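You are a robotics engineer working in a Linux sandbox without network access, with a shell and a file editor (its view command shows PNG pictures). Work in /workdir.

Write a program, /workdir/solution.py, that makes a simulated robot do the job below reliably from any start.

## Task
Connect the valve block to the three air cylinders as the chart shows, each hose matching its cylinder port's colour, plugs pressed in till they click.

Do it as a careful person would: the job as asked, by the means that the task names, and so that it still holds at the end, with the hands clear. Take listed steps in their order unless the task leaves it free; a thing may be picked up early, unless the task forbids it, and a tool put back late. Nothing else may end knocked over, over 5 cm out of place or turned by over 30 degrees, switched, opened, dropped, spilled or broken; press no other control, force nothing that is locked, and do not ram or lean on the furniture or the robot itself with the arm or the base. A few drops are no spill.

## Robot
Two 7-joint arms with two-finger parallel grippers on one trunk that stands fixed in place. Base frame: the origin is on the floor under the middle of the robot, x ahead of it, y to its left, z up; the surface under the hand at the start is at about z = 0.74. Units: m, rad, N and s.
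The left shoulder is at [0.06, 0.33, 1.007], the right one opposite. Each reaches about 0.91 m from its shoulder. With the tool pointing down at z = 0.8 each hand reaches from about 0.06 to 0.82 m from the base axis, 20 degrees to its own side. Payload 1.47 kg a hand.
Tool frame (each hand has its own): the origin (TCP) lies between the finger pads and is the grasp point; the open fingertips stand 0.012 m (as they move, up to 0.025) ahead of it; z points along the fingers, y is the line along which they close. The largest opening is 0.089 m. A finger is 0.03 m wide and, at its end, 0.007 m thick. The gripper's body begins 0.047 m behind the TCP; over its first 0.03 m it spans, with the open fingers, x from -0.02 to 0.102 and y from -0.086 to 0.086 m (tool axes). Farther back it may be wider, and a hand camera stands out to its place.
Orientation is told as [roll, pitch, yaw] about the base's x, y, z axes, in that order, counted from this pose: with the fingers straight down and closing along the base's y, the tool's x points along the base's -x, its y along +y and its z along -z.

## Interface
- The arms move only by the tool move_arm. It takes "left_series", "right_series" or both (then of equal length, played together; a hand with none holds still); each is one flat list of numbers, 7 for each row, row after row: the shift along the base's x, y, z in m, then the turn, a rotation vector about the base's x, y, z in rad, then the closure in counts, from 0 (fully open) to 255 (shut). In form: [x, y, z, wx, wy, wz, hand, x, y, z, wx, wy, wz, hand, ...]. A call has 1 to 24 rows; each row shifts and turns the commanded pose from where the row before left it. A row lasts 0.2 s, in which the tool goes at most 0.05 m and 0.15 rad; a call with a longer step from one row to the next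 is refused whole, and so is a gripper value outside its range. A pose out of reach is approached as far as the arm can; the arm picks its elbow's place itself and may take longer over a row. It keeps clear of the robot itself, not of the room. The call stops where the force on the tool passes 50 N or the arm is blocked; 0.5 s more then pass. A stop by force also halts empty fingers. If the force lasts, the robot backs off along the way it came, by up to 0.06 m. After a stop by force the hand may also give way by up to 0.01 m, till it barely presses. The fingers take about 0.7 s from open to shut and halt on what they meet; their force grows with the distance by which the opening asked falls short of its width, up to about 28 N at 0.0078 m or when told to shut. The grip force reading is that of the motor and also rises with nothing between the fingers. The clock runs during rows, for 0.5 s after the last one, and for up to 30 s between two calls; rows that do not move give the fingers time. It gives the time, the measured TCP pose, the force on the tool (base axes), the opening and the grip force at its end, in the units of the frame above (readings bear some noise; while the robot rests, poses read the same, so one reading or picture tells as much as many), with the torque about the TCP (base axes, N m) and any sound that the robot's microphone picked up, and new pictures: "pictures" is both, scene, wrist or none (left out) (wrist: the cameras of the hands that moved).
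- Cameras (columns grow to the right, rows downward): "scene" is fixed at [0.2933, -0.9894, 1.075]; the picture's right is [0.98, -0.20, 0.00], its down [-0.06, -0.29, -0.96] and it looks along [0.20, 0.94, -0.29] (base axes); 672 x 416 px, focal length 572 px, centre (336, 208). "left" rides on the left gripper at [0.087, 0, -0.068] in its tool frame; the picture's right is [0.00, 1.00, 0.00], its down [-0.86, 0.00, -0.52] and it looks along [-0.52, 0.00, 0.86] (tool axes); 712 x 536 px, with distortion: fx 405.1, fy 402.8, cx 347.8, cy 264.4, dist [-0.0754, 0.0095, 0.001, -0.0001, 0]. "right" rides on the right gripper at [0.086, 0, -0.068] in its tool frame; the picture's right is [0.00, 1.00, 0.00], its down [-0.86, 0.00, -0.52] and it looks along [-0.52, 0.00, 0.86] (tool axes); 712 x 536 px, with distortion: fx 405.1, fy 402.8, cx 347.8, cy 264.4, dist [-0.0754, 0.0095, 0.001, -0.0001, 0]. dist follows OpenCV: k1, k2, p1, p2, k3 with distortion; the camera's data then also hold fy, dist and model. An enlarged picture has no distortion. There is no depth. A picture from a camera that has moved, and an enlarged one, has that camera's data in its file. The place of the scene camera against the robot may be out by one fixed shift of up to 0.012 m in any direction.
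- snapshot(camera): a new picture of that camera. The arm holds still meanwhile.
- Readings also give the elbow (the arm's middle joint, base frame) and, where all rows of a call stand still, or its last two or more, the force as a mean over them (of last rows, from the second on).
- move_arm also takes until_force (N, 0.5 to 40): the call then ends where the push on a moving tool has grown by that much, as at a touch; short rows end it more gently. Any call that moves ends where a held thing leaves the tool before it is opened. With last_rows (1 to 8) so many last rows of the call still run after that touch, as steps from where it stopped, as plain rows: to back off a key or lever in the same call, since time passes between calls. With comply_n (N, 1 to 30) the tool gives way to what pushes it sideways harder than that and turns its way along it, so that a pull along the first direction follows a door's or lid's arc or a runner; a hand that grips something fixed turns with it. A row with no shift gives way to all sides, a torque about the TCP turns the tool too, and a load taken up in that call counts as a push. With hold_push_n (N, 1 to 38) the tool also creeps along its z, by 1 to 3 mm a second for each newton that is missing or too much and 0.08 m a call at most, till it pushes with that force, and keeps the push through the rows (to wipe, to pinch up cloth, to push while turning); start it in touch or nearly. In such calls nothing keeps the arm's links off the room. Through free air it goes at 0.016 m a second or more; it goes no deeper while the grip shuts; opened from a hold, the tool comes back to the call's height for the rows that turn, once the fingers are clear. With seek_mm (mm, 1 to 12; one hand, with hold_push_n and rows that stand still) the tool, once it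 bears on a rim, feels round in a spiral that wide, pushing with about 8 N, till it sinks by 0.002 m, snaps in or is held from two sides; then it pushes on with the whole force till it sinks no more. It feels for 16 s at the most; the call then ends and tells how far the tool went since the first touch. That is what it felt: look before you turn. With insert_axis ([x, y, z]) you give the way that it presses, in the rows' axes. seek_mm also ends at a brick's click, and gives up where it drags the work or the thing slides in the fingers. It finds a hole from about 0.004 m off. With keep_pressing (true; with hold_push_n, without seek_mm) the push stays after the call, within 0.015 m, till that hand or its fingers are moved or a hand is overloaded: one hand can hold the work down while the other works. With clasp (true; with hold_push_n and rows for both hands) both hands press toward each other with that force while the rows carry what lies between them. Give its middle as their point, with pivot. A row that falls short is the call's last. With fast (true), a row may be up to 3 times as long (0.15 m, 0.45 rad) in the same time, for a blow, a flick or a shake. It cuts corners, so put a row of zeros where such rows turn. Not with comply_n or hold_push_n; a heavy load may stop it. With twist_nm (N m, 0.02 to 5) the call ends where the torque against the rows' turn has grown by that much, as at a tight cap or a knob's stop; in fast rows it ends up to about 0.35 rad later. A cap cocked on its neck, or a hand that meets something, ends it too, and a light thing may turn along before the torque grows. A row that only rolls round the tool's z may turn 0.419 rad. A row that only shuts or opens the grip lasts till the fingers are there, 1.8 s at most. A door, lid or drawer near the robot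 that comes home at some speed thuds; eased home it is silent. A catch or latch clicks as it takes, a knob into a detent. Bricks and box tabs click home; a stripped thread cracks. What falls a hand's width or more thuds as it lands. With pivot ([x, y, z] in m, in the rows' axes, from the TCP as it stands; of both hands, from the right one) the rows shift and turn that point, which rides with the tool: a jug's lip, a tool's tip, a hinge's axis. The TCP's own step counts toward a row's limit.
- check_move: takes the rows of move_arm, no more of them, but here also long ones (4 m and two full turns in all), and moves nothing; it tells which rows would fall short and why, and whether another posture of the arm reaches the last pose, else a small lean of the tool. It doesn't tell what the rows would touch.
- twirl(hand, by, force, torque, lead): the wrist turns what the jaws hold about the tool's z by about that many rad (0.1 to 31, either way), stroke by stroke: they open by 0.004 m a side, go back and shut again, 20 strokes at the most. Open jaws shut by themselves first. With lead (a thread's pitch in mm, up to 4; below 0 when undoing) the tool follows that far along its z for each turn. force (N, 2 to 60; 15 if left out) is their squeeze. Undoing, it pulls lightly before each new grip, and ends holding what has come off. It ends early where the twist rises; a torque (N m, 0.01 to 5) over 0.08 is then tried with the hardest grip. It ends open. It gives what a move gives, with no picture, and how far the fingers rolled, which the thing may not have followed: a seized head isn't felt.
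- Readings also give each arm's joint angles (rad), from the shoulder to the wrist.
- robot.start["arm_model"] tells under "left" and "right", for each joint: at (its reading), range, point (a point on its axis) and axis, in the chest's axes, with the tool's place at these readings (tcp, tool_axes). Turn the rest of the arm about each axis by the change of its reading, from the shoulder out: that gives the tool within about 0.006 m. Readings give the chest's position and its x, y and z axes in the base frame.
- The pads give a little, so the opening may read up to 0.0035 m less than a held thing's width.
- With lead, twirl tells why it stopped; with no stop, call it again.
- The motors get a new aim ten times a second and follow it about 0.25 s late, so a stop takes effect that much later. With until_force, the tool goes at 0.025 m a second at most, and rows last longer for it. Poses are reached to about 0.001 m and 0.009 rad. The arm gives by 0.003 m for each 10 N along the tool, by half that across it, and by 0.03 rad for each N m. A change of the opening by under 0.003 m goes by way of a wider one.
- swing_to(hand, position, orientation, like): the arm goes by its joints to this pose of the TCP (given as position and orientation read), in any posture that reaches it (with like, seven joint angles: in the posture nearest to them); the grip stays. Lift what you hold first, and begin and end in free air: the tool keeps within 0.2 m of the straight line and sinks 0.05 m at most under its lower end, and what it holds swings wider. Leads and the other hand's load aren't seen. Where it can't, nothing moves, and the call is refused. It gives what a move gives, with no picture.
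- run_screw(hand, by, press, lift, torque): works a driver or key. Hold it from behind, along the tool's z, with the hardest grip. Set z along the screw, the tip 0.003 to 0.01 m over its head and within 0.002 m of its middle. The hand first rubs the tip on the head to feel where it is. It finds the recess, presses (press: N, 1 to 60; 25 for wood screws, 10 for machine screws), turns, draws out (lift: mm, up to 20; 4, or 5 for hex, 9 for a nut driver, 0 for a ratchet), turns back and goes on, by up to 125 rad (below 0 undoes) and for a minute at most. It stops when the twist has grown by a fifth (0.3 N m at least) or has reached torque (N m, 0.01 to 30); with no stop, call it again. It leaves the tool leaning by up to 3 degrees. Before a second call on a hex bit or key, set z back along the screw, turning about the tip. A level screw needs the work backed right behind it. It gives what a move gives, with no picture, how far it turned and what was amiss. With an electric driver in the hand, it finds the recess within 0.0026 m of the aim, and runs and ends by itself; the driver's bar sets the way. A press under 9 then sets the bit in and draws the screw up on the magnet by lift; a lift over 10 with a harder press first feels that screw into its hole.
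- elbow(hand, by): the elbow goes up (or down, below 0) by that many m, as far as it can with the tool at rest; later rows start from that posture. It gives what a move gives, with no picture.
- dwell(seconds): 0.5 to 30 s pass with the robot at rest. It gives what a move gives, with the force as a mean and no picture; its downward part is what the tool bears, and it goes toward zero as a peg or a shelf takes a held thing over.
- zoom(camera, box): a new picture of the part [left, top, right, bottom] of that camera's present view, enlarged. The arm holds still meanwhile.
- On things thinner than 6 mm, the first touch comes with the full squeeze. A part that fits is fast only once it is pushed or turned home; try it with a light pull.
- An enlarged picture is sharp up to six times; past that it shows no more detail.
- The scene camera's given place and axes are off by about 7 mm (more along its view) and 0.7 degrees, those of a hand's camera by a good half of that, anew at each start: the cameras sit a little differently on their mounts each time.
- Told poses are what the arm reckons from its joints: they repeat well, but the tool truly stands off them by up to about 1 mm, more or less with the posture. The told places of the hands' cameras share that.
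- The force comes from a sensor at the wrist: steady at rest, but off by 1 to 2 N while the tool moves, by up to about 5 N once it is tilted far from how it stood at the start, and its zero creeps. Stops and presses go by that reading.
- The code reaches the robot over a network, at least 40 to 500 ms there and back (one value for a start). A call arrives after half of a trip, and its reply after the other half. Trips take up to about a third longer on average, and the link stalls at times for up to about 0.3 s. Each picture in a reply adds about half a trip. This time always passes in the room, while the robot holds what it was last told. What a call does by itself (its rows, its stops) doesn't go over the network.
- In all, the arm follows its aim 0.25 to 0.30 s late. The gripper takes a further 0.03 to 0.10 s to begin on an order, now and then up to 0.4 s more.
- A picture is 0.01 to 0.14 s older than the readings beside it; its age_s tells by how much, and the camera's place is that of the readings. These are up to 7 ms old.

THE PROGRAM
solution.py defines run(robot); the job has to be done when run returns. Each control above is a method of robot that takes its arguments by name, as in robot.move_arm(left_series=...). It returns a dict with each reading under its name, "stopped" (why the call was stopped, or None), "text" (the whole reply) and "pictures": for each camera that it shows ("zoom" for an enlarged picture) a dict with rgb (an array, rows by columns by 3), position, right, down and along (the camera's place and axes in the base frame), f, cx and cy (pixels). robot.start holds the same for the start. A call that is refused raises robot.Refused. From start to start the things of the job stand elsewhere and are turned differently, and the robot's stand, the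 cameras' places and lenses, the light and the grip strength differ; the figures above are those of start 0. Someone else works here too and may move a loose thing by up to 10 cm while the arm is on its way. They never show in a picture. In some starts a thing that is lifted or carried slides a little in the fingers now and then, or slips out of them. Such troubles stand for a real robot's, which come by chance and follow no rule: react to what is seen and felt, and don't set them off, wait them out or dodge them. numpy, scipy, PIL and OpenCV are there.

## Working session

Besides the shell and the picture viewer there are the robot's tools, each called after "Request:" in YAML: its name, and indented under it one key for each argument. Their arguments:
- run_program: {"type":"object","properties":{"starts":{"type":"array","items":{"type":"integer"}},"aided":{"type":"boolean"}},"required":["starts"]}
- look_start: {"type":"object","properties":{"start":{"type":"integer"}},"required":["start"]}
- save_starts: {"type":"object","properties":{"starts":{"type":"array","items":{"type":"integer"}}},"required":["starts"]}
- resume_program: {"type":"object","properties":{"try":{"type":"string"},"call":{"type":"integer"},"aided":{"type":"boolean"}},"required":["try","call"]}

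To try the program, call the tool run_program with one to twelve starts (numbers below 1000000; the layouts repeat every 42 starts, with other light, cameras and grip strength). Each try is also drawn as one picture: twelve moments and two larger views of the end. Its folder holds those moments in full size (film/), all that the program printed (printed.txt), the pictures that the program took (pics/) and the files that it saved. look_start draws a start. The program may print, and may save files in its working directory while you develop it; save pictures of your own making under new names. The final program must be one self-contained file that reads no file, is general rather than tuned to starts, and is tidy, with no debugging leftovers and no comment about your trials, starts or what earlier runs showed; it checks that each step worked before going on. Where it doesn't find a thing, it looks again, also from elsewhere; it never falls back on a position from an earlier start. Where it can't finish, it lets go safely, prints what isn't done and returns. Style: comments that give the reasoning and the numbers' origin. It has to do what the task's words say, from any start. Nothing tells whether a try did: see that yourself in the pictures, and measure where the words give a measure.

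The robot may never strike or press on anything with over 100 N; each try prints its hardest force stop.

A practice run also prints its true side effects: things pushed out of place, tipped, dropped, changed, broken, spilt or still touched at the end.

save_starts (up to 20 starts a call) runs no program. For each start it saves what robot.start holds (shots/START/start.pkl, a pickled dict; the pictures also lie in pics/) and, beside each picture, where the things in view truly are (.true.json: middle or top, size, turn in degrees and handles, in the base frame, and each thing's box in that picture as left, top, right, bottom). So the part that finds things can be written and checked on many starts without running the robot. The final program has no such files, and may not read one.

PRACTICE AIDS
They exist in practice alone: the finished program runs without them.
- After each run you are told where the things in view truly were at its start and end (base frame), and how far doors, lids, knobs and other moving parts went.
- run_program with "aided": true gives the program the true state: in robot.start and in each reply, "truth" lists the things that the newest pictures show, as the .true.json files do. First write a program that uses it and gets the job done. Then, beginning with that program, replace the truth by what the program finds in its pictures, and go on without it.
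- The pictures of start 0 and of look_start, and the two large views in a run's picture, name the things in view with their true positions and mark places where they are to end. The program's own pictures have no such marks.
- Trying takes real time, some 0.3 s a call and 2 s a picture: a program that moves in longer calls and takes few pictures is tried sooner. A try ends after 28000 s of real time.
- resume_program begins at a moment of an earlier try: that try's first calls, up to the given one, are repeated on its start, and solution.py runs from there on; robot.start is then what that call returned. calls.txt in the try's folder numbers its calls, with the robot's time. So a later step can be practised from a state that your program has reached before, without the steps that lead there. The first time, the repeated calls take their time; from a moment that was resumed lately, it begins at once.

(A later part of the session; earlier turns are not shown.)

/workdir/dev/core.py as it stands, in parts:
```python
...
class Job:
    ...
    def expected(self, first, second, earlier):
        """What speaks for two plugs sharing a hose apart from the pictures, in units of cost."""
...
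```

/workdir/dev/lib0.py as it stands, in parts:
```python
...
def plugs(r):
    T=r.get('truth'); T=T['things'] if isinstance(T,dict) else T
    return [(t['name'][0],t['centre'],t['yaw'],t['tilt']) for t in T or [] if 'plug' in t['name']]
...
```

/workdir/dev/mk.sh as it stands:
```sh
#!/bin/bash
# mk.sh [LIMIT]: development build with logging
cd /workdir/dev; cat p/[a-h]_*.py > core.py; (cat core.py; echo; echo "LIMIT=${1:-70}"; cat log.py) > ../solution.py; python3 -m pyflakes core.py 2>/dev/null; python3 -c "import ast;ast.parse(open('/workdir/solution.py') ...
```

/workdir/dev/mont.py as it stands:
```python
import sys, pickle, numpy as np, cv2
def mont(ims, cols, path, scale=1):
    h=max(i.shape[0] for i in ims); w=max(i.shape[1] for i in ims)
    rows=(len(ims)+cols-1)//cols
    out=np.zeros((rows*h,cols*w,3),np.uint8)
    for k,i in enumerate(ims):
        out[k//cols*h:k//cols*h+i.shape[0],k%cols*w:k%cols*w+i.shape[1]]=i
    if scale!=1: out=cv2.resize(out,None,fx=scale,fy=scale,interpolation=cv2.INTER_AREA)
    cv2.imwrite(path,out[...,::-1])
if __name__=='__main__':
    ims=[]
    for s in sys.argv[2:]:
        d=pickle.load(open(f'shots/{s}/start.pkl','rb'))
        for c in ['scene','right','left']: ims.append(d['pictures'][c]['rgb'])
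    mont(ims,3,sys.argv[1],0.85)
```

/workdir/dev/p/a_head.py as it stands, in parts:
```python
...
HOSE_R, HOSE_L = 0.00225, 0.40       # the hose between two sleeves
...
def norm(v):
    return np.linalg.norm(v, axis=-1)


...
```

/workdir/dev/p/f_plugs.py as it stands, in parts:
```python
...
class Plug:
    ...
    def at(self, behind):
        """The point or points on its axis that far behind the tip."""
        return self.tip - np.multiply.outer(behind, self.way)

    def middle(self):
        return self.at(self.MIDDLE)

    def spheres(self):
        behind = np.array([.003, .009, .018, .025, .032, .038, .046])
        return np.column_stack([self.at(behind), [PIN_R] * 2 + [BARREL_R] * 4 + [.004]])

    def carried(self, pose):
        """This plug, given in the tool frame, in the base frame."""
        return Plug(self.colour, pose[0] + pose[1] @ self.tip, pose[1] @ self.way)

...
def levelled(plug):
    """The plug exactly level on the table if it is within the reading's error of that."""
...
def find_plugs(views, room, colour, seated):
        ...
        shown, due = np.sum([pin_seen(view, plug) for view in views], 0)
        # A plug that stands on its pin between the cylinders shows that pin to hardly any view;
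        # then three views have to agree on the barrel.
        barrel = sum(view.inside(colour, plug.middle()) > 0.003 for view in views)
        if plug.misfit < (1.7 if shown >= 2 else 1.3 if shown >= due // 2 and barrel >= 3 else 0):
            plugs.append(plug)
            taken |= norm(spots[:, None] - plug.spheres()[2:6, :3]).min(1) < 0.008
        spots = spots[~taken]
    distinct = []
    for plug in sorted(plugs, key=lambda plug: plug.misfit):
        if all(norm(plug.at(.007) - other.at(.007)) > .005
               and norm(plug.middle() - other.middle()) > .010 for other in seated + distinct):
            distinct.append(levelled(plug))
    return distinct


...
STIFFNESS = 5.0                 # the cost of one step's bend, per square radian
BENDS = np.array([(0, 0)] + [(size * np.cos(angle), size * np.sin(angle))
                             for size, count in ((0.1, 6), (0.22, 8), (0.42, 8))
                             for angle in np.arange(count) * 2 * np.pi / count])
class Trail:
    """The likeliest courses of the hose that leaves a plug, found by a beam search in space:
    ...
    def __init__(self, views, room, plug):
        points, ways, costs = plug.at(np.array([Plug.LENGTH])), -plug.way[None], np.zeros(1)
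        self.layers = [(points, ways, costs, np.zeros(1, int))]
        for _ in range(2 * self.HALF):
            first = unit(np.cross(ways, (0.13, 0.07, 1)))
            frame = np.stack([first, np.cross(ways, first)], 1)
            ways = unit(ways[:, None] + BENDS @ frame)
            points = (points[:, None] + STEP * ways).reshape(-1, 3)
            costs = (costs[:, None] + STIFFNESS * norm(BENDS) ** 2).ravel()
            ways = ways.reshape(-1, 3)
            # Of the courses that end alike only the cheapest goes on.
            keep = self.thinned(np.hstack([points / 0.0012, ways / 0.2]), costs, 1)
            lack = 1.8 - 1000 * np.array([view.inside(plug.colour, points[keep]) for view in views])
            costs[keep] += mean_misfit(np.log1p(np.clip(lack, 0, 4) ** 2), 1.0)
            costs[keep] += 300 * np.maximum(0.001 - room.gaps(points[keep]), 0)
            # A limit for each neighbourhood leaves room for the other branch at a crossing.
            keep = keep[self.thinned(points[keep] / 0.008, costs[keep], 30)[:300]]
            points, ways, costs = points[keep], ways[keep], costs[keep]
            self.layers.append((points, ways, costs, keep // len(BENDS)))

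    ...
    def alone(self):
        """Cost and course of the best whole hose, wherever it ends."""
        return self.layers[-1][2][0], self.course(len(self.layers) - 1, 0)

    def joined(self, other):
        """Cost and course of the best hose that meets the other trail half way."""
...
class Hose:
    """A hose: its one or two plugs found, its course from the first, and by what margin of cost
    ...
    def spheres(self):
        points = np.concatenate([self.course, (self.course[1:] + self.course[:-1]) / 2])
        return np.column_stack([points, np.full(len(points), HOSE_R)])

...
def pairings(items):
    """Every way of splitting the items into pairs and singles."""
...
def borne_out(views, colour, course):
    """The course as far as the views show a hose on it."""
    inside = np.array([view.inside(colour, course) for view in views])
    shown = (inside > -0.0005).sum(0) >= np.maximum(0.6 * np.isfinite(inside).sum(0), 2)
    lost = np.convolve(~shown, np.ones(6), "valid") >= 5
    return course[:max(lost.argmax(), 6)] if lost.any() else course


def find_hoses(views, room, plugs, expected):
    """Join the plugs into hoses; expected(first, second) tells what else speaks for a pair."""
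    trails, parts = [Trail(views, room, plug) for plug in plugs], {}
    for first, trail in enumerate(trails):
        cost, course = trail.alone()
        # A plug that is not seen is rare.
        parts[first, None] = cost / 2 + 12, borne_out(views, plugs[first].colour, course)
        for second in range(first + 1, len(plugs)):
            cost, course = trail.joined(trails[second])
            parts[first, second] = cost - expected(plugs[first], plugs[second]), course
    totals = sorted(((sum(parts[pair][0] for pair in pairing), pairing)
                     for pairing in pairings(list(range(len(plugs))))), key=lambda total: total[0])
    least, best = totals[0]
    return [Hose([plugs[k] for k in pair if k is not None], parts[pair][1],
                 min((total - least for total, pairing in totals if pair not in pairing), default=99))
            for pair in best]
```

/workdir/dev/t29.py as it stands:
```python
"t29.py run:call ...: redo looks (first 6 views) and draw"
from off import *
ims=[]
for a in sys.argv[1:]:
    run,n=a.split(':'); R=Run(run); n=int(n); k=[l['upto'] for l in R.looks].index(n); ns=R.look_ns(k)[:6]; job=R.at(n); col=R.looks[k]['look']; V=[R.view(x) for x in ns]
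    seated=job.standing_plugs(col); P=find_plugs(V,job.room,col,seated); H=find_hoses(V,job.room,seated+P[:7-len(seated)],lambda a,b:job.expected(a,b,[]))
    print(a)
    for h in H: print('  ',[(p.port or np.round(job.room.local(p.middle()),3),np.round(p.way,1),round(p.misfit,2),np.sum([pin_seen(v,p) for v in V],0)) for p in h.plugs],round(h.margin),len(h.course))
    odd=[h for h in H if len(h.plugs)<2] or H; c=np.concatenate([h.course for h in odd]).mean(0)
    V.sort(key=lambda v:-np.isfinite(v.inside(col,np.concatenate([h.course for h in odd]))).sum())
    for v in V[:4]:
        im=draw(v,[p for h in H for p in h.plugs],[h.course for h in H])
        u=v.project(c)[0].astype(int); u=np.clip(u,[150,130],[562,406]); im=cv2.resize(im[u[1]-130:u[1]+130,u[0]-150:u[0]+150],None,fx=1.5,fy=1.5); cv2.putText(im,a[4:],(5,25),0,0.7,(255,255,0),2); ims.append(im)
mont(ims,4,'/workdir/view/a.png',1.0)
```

```bash
cd /workdir; ls runs | tail -30; ls runs/022_9 2>/dev/null | head; ls runs/017*/ | head -40; cat dev/pp.py dev/t28.py dev/sw.py dev/lg.sh dev/exp_head.py
```

```text
015_start0
015_start15
015_start21
015_start3
015_start30
015_start9
016_start0
016_start3
017_start0
017_start15
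017_start21
017_start3
017_start5
017_start9
018_start9
019_start9
020_start9
021_start9
022_start11
022_start13
022_start15
022_start21
022_start22
022_start24
022_start3
022_start31
022_start34
022_start41
022_start5
022_start7
runs/017_start0/:
calls.txt
film
film.png
log.txt
meta.jsonl
pics
printed.txt
solution.py

runs/017_start15/:
calls.txt
film
film.png
log.txt
meta.jsonl
pics
printed.txt
solution.py

runs/017_start21/:
calls.txt
film
film.png
log.txt
meta.jsonl
pics
printed.txt
solution.py

runs/017_start3/:
calls.txt
film
film.png
log.txt
meta.jsonl
pics
printed.txt
solution.py

"python3 dev/pp.py run cols scale n1 n2 ... (call numbers, or a-b[:tag])"
import sys,glob,json; sys.path.insert(0,'/workdir/dev')
from mont import mont
import cv2
run,cols,sc=sys.argv[1],int(sys.argv[2]),float(sys.argv[3])
F={int(f.split('/')[-1].split('_')[0]):f for f in glob.glob(f'/workdir/runs/{run}/pics/*.png')}
M=[json.loads(l) for l in open(f'/workdir/runs/{run}/meta.jsonl')]; M=[m for m in M if 'n' in m]
N=sorted(n for n in F if n>0); file={m['n']:F[n] for m,n in zip(M,N)}
ims=[]
for a in sys.argv[4:]:
    a,_,tag=a.partition(':'); lo,_,hi=a.partition('-'); lo=int(lo); hi=int(hi or lo)
    for m in M:
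        if lo<=m['n']<=hi and (not tag or m['tag'] in tag.split(',')) and m['n'] in file:
            im=cv2.imread(file[m['n']])[...,::-1].copy(); cv2.putText(im,f"{m['n']} {m['tag']}",(5,25),0,0.9,(255,255,0),2); ims.append(im)
mont(ims,cols,'/workdir/view/a.png',sc)
"replay every look with the present finder"
from off import *
for run in sys.argv[1:]:
    R=Run(run); print(run,np.round(R.room.origin,4),*[np.round(a.camera.error[13]*1e3,1) for a in R.arm.values()]); dz=[]
    for k,l in enumerate(R.looks[:14]):
        ns=R.look_ns(k)[:6]; job=R.at(l['upto']); col=l['look']; V=[R.view(n) for n in ns]; T=[t for t in R.truth(R.look_ns(k)) if t.colour==col]
        seated=job.standing_plugs(col); P=find_plugs(V,job.room,col,seated)
        H=find_hoses(V,job.room,seated+P[:7-len(seated)],lambda a,b:job.expected(a,b,[]))
        miss=[np.round(job.room.local(t.at(.021)),2).tolist() for t in T if min([norm(p.at(.021)-t.at(.021)) for p in P+seated]+[9])>0.006]
        for p in P:
            f=fit_plug(V,p,lambda t,w:0); t=min(T,key=lambda t:norm(f.at(.021)-t.at(.021)),default=None)
            if t is not None and norm(f.at(.021)-t.at(.021))<0.005: dz.append(f.at(.021)-t.at(.021))
        print('  ',l['upto'],col,len(seated),len(P),'|',' '.join('%s%d:%.0f'%('S'*len(h.ports),len(h.plugs),h.margin) for h in H),'| pinless',[np.round(job.room.local(p.middle()),2).tolist() for p in P if sum(pin_seen(v,p)[0] for v in V)<2],'missed',miss,flush=True)
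    print('  err',np.round(np.mean(dz,0)*1e3,1),np.round(np.std(dz,0)*1e3,1))
"sw.py run a b: swings between calls"
from off import *
r=Run(sys.argv[1]); a,b=int(sys.argv[2]),int(sys.argv[3]); print('origin',r.room.origin); last=0
for m in r.all:
    if 'swing' in m:
        last=m.get('call',last)
        if a<=last<=b:
            h=m['swing']['hand']; arm=r.arm[h]; q=np.array(m['swing']['like']); (p,A),_,_=arm.forward(q)
            print(m.get('call','REF'),h,m['tag'],'local',np.round(r.room.local(np.array(m['swing']['position'])),3),'z',np.round(A[:,2],2),'like',np.round(q,2))
#!/bin/bash
# brief log: lg.sh RUN [width] [from-call] [to-call]
sed -e "s/it sank and bears again, or is held from two sides; the com//" /workdir/runs/$1/log.txt | awk -v a=${3:-41} -v b=${4:-99999} '!($1+0>0) || ($1>=a && $1<=b)' | grep -v -e "hose m=" -e "watch misfit" -e "shut w" -e " held " -e let_go -e refit -e furnish -e rises -e " seat (" -e "EARLY .t: " -e "measured d" -e POSTURE -e REFUSED -e "^  *File" -e "~" -e "^    [a-z]" | sed -e 's/array//g' -e 's/swing_to was refused: it found no way there; nothing moved//' -e 's/  */ /g' -e "s/'//g" -e 's/, (\[.*\]))$/)/' -e "s,; the commanded pose.*got,," -e "s, (the readings are.*measured one,," -e "s,the force on the tool ,F ," | cut -c1-${2:-170}
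import numpy as np, cv2
from scipy.spatial.transform import Rotation
np.set_printoptions(precision=4,suppress=True,linewidth=200)
DOWN=np.diag([-1.,1,-1])
_f=open('log.txt','a')
def log(*a): print(*a,file=_f); _f.flush()
class E:
    def __init__(s,robot): s.robot=robot; s.r=dict(robot.start)
    def call(s,c,**k):
        r=getattr(s.robot,c)(**k); s.r.update(r); return r
    def pose(s,h): return np.array(s.r[h+'_position']),Rotation.from_euler('xyz',s.r[h+'_orientation']).as_matrix()@DOWN
    def rows(s,h,rows,g=255,**k): return s.call('move_arm',**{h+'_series':[float(v) for r in rows for v in (*r,*[0]*(6-len(r)),g)]},**k)
    def zoom(s,cam,P,rad):
        p=s.call('snapshot',camera=cam)['pictures'][cam]; d=np.array(P)-p['position']; z=d@p['along']; u=p['cx']+p['f']*(d@p['right'])/z; v=p['cy']+p['f']*(d@p['down'])/z
        H,W=p['rgb'].shape[:2]; h=max(p['f']*rad/z,H/12); w=h*W/H; u=np.clip(u,w,W-w); v=np.clip(v,h,H-h); s.box=(cam,[int(x) for x in(u-w,v-h,u+w,v+h)]); s.again()
    def again(s): s.call('zoom',camera=s.box[0],box=s.box[1])
    def plug(s,P):
        T=s.r['truth']; T=T['things'] if isinstance(T,dict) else T
        return min((t for t in T if 'plug' in t['name']),key=lambda t:np.linalg.norm(np.array(t['centre'])-P))
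    def state(s,h,r,tag=''):
        p,R=s.pose(h); t=s.plug(p+0.03*R[:,2]); 
        log(tag,p,'F',r.get(h+'_contact_force'),r.get(h+'_mean force'),'T',r.get(h+'_ft_torque'),'w',r.get(h+'_gripper_width'),t['centre'],t['tilt'],np.round((t['centre']-p)@R*1e3,1),r.get('heard',''),(r.get('stopped') or '')[28:100])
```

View /workdir/start0/pics/000_scene.png

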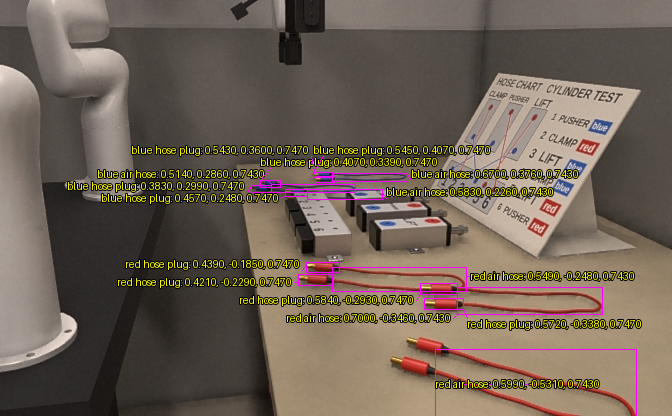

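```bash
cd /workdir/dev; ./lg.sh 017_start9 200 | head -120; python3 pp.py 017_start9 5 0.55 40-900:scene
```

```text
 41 70.9 [-3.8 1.1 0.9 1.3 -7.4 -2.9 -1.8 1. -0.7 -0.4 0.1 -0.1 0.1]
 41 70.9 [ 4.1 1. 0.9 0.6 -3.9 -7.3 -1. 2.7 0.7 -1.8 0.6 -1.6 -0.6]
 41 70.9 [(red, (valve, 1), (red, 0)), (blue, (valve, 2), (blue, 2)), (red, (valve, 5), (red, 1)), (blue, (valve, 0), (blue, 1)), (red, (red, 2), (valve, 4)), (blue, (blue, 0), (valve, 3))]
 41 70.9 look red
 53 88.6 look blue
 67 114.7 connect (6, (valve, 1))
 67 114.7 take_plug (right, < [ 0.652 -0.134 0.747] [-0.98 0.21 -0. ] 0.51>, angle 68)
 77 143.6 press_in ((valve, 1), 10)
 82 156.6 seek [touch: [-0.0028, 0.0, -0.0187]] [heard: snap] [-0.3, -4.6, 1.4] 
 87 162.2 look red
 101 185.4 shift (red, < [ 0.687 -0.189 0.75 ] [-0.11 -0.97 -0.23] 0.55>, 0.2)
 107 211.7 lay_down (right)
 111 229.5 laid [ 0.7213 -0.1739 0.8202]
 112 229.5 look red
 124 246.6 connect (1, (red, 0))
 124 246.6 take_plug (right, < [ 0.628 -0.139 0.753] [-0.36 -0.85 -0.38] 0.60>, angle 56)
 132 268.4 press_in ((red, 0), 40)
 137 283.6 seek [uch: [0.0008, 0.0006, -0.0094]] [] [-1.4, -2.9, 1.6] 
 142 294.5 lay_down (right)
 147 304.3 laid [ 0.5032 -0.1265 0.8208]
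 148 304.3 TROUBLE the plug has slid too far in the fingers
 148 304.3 look red
 160 322.6 connect (1, (red, 0))
 160 322.6 take_plug (right, < [ 0.452 -0.099 0.751] [-0.76 -0.59 -0.28] 0.72>, angle 56)
 169 344.8 press_in ((red, 0), 40)
 174 360.8 seek [h: [-0.0009, -0.0011, -0.0143]] [heard: snap] [-0.8, -2.8, 1.9] 
 179 368.3 connect (6, (valve, 2))
 179 368.3 take_plug (left, < [0.504 0.243 0.747] [-0.82 0.57 -0. ] 0.66>, angle 62)
 189 388.3 press_in ((valve, 2), 20)
 194 401.7 seek [ch: [-0.001, -0.0003, -0.0168]] [heard: snap] [0.5, 0.2, 1.3] m
 199 407.2 look blue
 212 427.1 connect (1, (blue, 2))
 212 427.1 take_plug (left, < [0.511 0.274 0.75 ] [-0.25 0.95 -0.21] 0.81>, angle 56)
 221 450.8 press_in ((blue, 2), -40)
 226 468.6 lay_down (left)
 232 480.7 laid [0.5363 0.3039 0.8211]
 233 480.7 TROUBLE the plug has slid too far in the fingers
 233 480.7 look blue
 245 497.7 connect (1, (blue, 2))
 245 497.7 take_plug (left, < [0.617 0.253 0.752] [ 0.18 0.94 -0.29] 0.88>, angle 56)
 249 513.1 STOP move_arm stopped in row 4 (left hand): F changed by as much as was asked [] [0.2, 2.1, 3.7]
 249 513.1 TROUBLE the fingers met something on their way down
 250 515.4 look blue
 264 537.9 connect (1, (blue, 2))
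 264 537.9 take_plug (left, < [0.621 0.253 0.748] [ 0.17 0.98 -0.13] 0.73>, angle 62)
 272 561.7 press_in ((blue, 2), -20)
 277 578.0 seek [ch: [-0.0022, 0.0014, -0.0187]] [heard: snap] [0.6, -0.1, 1.2] m
 282 585.6 look red
 295 607.8 connect (4, (valve, 5))
 295 607.8 take_plug (right, < [ 0.54 -0.17 0.747] [-1. -0.03 -0. ] 0.49>, angle 56)
 305 637.2 press_in ((valve, 5), 10)
 310 649.8 seek [ch: [-0.0008, 0.0004, -0.0152]] [heard: snap] [0.9, -3.1, 2.7] 
 315 655.8 look red
 329 678.5 connect (1, (red, 1))
 329 678.5 take_plug (right, < [ 0.569 -0.167 0.75 ] [-0.61 -0.76 -0.22] 0.58>, angle 62)
 337 701.8 press_in ((red, 1), 90)
 344 720.6 seek [h: [-0.0002, -0.0006, -0.0078]] [heard: snap] [-2.3, -1.2, 3.4] 
 349 728.2 look blue
 368 764.9 connect (4, (valve, 0))
 368 764.9 take_plug (left, < [0.61 0.409 0.747] [-0.95 -0.32 -0. ] 0.53>, angle 56)
 377 794.2 press_in ((valve, 0), -10)
 382 808.8 seek [touch: [-0.0014, 0.0, -0.0106]] [heard: snap] [0.6, 0.1, 0.5] m
 387 814.2 look blue
 400 836.0 connect (1, (blue, 1))
 400 836.0 take_plug (left, < [0.656 0.326 0.749] [-0.13 0.97 -0.2 ] 0.89>, angle 56)
 409 861.3 press_in ((blue, 1), -90)
 414 878.1 seek [uch: [0.0008, 0.0004, -0.0079]] [heard: snap] [0.8, 0.1, 1.6] m
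 419 885.6 look red
 432 908.1 connect (2, (red, 2))
 432 908.1 take_plug (right, < [ 0.515 -0.275 0.747] [-0.83 -0.55 -0. ] 0.55>, angle 56)
 439 932.5 press_in ((red, 2), 70)
 446 965.4 seek [touch: [0.0, -0.0001, -0.0084]] [heard: snap] [-0.7, -1.1, 0.7] 
 451 973.1 look red
 465 994.9 connect (1, (valve, 4))
 465 994.9 shift (red, < [ 0.693 -0.176 0.747] [-0.64 -0.77 -0. ] 0.54>, 0.03)
 472 1020.5 lay_down (right)
 476 1030.3 laid [ 0.7512 -0.2312 0.8195]
 477 1030.3 look red
 489 1050.2 connect (1, (valve, 4))
 489 1050.2 shift (red, < [ 0.74 -0.251 0.747] [-0.23 -0.97 -0. ] 0.51>, 0.03)
 495 1073.8 lay_down (right)
 499 1083.2 laid [ 0.6972 -0.2466 0.817 ]
 500 1083.2 look red
 512 1101.0 connect (1, (valve, 4))
 512 1101.0 shift (red, < [ 0.72 -0.228 0.747] [-0.4 -0.92 -0. ] 0.59>, 0.03)
 519 1124.5 lay_down (right)
 523 1134.0 laid [ 0.6045 -0.1992 0.8187]
 524 1134.0 look red
 537 1153.8 connect (1, (valve, 4))
 537 1153.8 take_plug (right, < [ 0.606 -0.206 0.747] [-0.76 -0.66 -0. ] 0.55>, angle 56)
 544 1178.2 press_in ((valve, 4), -10)
 549 1192.3 seek [uch: [0.0002, 0.0001, -0.0121]] [heard: snap] [1.5, -3.2, 2.6] 
 554 1197.6 look blue
 568 1222.2 connect (2, (blue, 0))
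 568 1222.2 shift (blue, < [0.709 0.225 0.747] [-0.92 -0.4 0. ] 0.75>, 0.03)
 576 1248.3 lay_down (left)
 580 1258.1 laid [0.6539 0.3512 0.818 ]
 581 1258.1 look blue
 609 1318.3 connect (2, (blue, 0))
 609 1318.3 take_plug (left, < [0.638 0.247 0.747] [-0.71 -0.7 -0. ] 0.95>, angle 56)
 617 1348.5 press_in ((blue, 0), -60)
 623 1365.8 seek [ch: [0.0005, -0.0001, -0.0081]] [] [-1.6, 0.7, 0.6] m
 628 1378.1 lay_down (left)
 632 1387.7 laid [0.5918 0.4688 0.8218]
 633 1387.7 TROUBLE the plug has slid too far in the fingers
 633 1387.7 look blue
 645 1406.3 connect (2, (blue, 0))
 645 1406.3 take_plug (left, < [0.764 0.343 0.748] [ 0.97 -0.23 -0.08] 0.62>, angle 56)
 654 1438.7 press_in ((blue, 0), -60)
 659 1457.1 seek [ch: [-0.0012, 0.0015, -0.0174]] [heard: snap] [0.9, 0.2, 0.1] m
 664 1464.7 look blue
 677 1488.1 connect (1, (valve, 3))
 677 1488.1 take_plug (left, < [0.671 0.324 0.747] [-0.83 0.55 -0. ] 0.62>, angle 68)
 687 1518.5 press_in ((valve, 3), 0)
 692 1532.5 seek [touch: [-0.0006, 0.0, -0.0159]] [heard: snap] [0.4, 0.6, 0.9] m
 697 1538.1 look red
 725 1591.7 look blue
 746 1641.5 check_seats 
 759 1673.6 END real 2274 s
```

View /workdir/view/a.png

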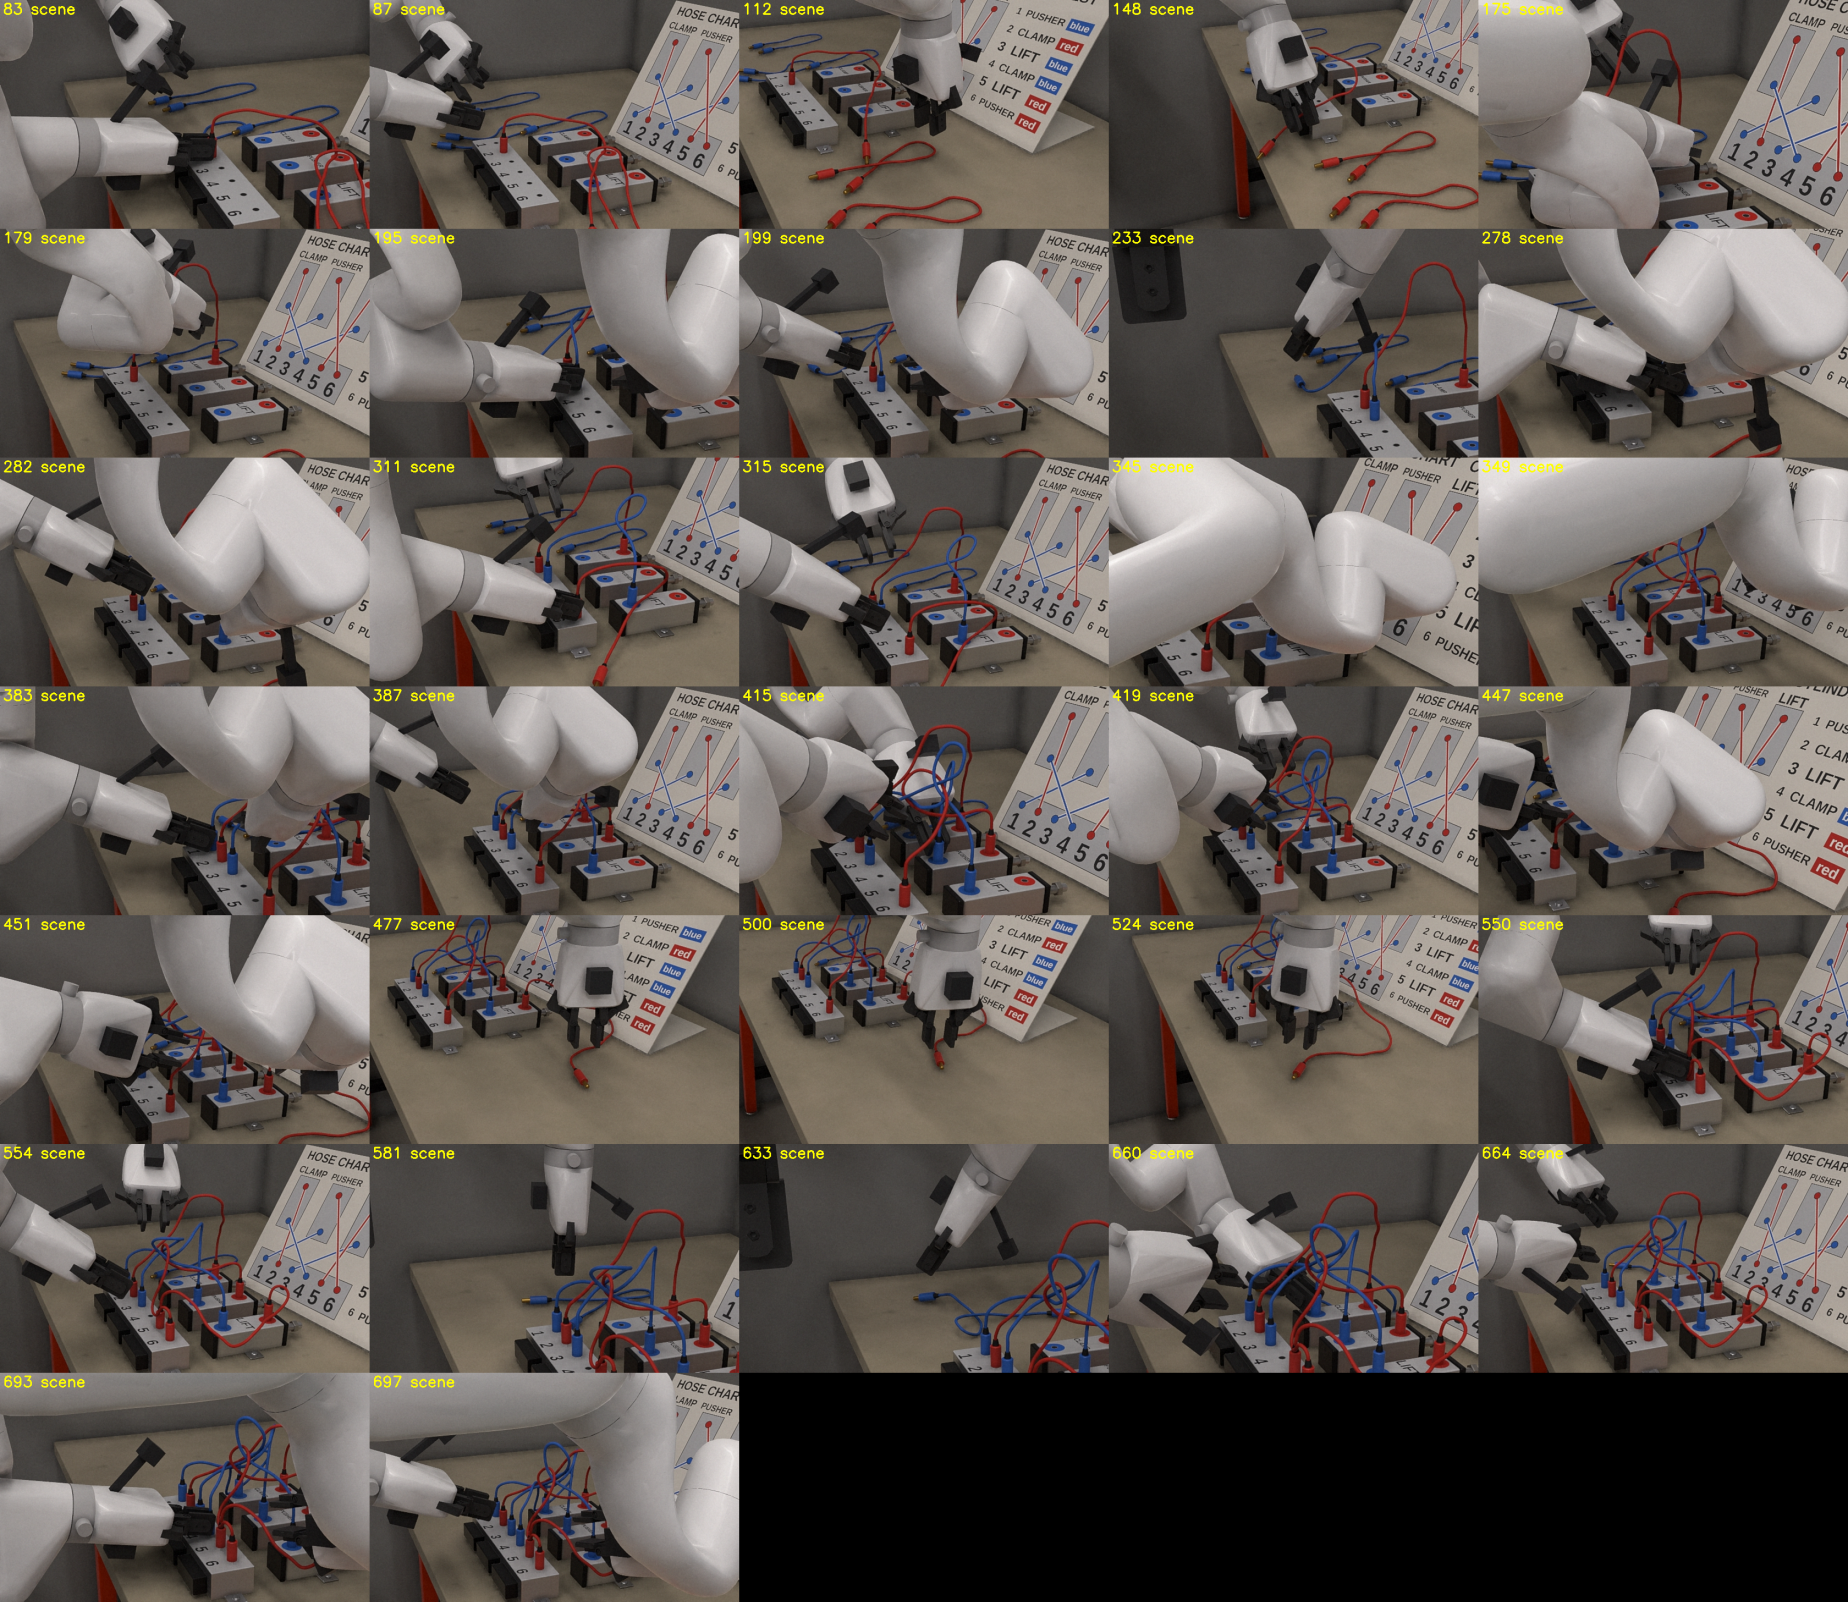

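```bash
cd /workdir/dev; cp -r p p_v023; python3 - <<'E'
import re
s=open('p/f_plugs.py').read()
s=s.replace('''    distinct = []
    for plug in sorted(plugs, key=lambda plug: plug.misfit):
        if all(norm(plug.at(.007) - other.at(.007)) > .005
               and norm(plug.middle() - other.middle()) > .010 for other in seated + distinct):
            distinct.append(levelled(plug))
''','''    distinct = []
    for plug in sorted(plugs, key=lambda plug: plug.misfit):
        if not any(plug.overlaps(other) for other in seated + distinct):
            distinct.append(levelled(plug))
''')
s=s.replace('''    def carried(self, pose):
''','''    def overlaps(self, other):
        """Whether the two stand deeper in each other than errors of reading explain."""
        mine, its = self.spheres(), other.spheres()
        return (mine[:, 3:] + its[:, 3] - norm(mine[:, None, :3] - its[:, :3])).max() > 0.003

    def carried(self, pose):
''')
s=s.replace('''((0.1, 6), (0.22, 8), (0.42, 8))''','''((0.1, 6), (0.22, 8), (0.42, 8), (0.8, 8))''')
s=s.replace('''            costs = (costs[:, None] + STIFFNESS * norm(BENDS) ** 2).ravel()
''','''            # A hose kinks most readily where it leaves its plug.
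            stiffness = STIFFNESS * min(len(self.layers) / 5, 1)
            costs = (costs[:, None] + stiffness * norm(BENDS) ** 2).ravel()
''')
i=s.index('def find_hoses')
s=s[:i]+'''def find_hoses(views, room, plugs, expected):
    """Join the plugs into hoses; expected(first, second) tells what else speaks for a pair."""
    trails, parts = [Trail(views, room, plug) for plug in plugs], {}
    for first, trail in enumerate(trails):
        cost, course = trail.alone()
        # A plug that is not seen is rare.
        parts[first, None] = cost / 2 + 12, borne_out(views, plugs[first].colour, course)
    for first, second in itertools.combinations(range(len(plugs)), 2):
        cost, course = trails[first].joined(trails[second])
        ends = parts[first, None], parts[second, None]
        apart = ends[0][0] + ends[1][0] + 5
        if apart < cost and norm(plugs[first].middle() - plugs[second].middle()) < HOSE_L:
            # The trails do not meet, but they may have been lost in a hidden stretch.
            cost, course = apart, np.concatenate([ends[0][1][:Trail.HALF], ends[1][1][:Trail.HALF][::-1]])
        parts[first, second] = cost - expected(plugs[first], plugs[second]), course
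    # There are three hoses of each colour.
    totals = sorted(((sum(parts[pair][0] for pair in pairing) + 15 * max(len(pairing) - 3, 0), pairing)
                     for pairing in pairings(list(range(len(plugs))))), key=lambda total: total[0])
    least, best = totals[0]
    hoses = [Hose([plugs[k] for k in pair if k is not None], parts[pair][1],
                  min((total - least for total, pairing in totals if pair not in pairing), default=99))
             for pair in best]
    hoses.sort(key=lambda hose: (-len(hose.ports), -len(hose.plugs), hose.plugs[0].misfit))
    return hoses[:3] + [hose for hose in hoses[3:] if hose.ports]
'''
open('p/f_plugs.py','w').write(s)
E
./mk.sh 80; export OMP_NUM_THREADS=1; time python3 t29.py 022_start7:280 022_start11:60 022_start7:79 022_start5:202 022_start22:382
```

```text
1881 core.py
022_start7:280
   [(('valve', 2), array([-0., -0., -1.]), 0.0, array([0, 0])), (array([-0.079,  0.133,  0.752]), array([-0.9, -0.1, -0.3]), np.float64(0.78), array([5, 5]))] 10 42
   [(array([-0.035,  0.214,  0.747]), array([-1. , -0.3, -0. ]), np.float64(0.63), array([6, 5])), (array([-0.048,  0.259,  0.747]), array([-1. , -0.3, -0. ]), np.float64(0.65), array([6, 6]))] 34 68
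   [(array([0.081, 0.451, 0.747]), array([-1. , -0.1, -0. ]), np.float64(0.64), array([5, 5])), (array([0.087, 0.404, 0.747]), array([-1. , -0.1, -0. ]), np.float64(0.68), array([5, 5]))] 36 68
022_start11:60
   [(array([ 0.054, -0.28 ,  0.747]), array([-1. ,  0.3, -0. ]), np.float64(0.59), array([6, 6])), (array([ 0.039, -0.325,  0.747]), array([-0.9,  0.3, -0. ]), np.float64(0.62), array([6, 6]))] 45 68
   [(array([ 0.095, -0.393,  0.747]), array([-1.,  0., -0.]), np.float64(0.64), array([6, 6])), (array([ 0.093, -0.44 ,  0.747]), array([-1.,  0., -0.]), np.float64(0.65), array([6, 6]))] 45 68
   [(array([-0.095, -0.116,  0.747]), array([-1. , -0.2, -0. ]), np.float64(0.68), array([5, 5])), (array([-0.077, -0.156,  0.747]), array([-1. , -0.2, -0. ]), np.float64(0.69), array([5, 6]))] 36 68
022_start7:79
   [(array([-0.035,  0.214,  0.747]), array([-1. , -0.3, -0. ]), np.float64(0.67), array([6, 6])), (array([-0.048,  0.259,  0.747]), array([-1. , -0.3, -0. ]), np.float64(0.68), array([6, 6]))] 44 68
   [(array([0.087, 0.404, 0.747]), array([-1. , -0.1,  0. ]), np.float64(0.69), array([5, 5])), (array([0.082, 0.451, 0.747]), array([-1. , -0.1, -0. ]), np.float64(0.7), array([5, 5]))] 45 68
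   [(array([-0.09 ,  0.079,  0.747]), array([-1., -0., -0.]), np.float64(0.71), array([6, 6])), (array([-0.077,  0.131,  0.749]), array([-1. , -0.2, -0.2]), np.float64(0.78), array([4, 5]))] 37 68
022_start5:202
   [(('valve', 2), array([-0., -0., -1.]), 0.0, array([0, 0])), (array([-0.053,  0.246,  0.749]), array([-0.6,  0.8, -0.2]), np.float64(0.75), array([4, 4]))] 40 68
   [(array([0.043, 0.39 , 0.747]), array([-1. ,  0.2, -0. ]), np.float64(0.55), array([6, 6])), (array([0.042, 0.436, 0.747]), array([-1. ,  0.1, -0. ]), np.float64(0.64), array([4, 4]))] 38 68
   [(array([0.101, 0.317, 0.747]), array([-1.,  0., -0.]), np.float64(0.57), array([6, 6])), (array([0.103, 0.364, 0.747]), array([-1., -0., -0.]), np.float64(0.72), array([6, 6]))] 45 68
022_start22:382
   [(('valve', 1), array([-0., -0., -1.]), 0.0, array([0, 0])), (('red', 0), array([-0., -0., -1.]), 0.0, array([0, 0]))] 28 68
   [(('valve', 5), array([-0., -0., -1.]), 0.0, array([0, 0]))] 5 44
   [(array([-0.047, -0.452,  0.747]), array([-1. , -0.2, -0. ]), np.float64(1.0), array([3, 5]))] 5 67
real	0m29.577s
user	0m29.388s
sys	0m0.284s
```

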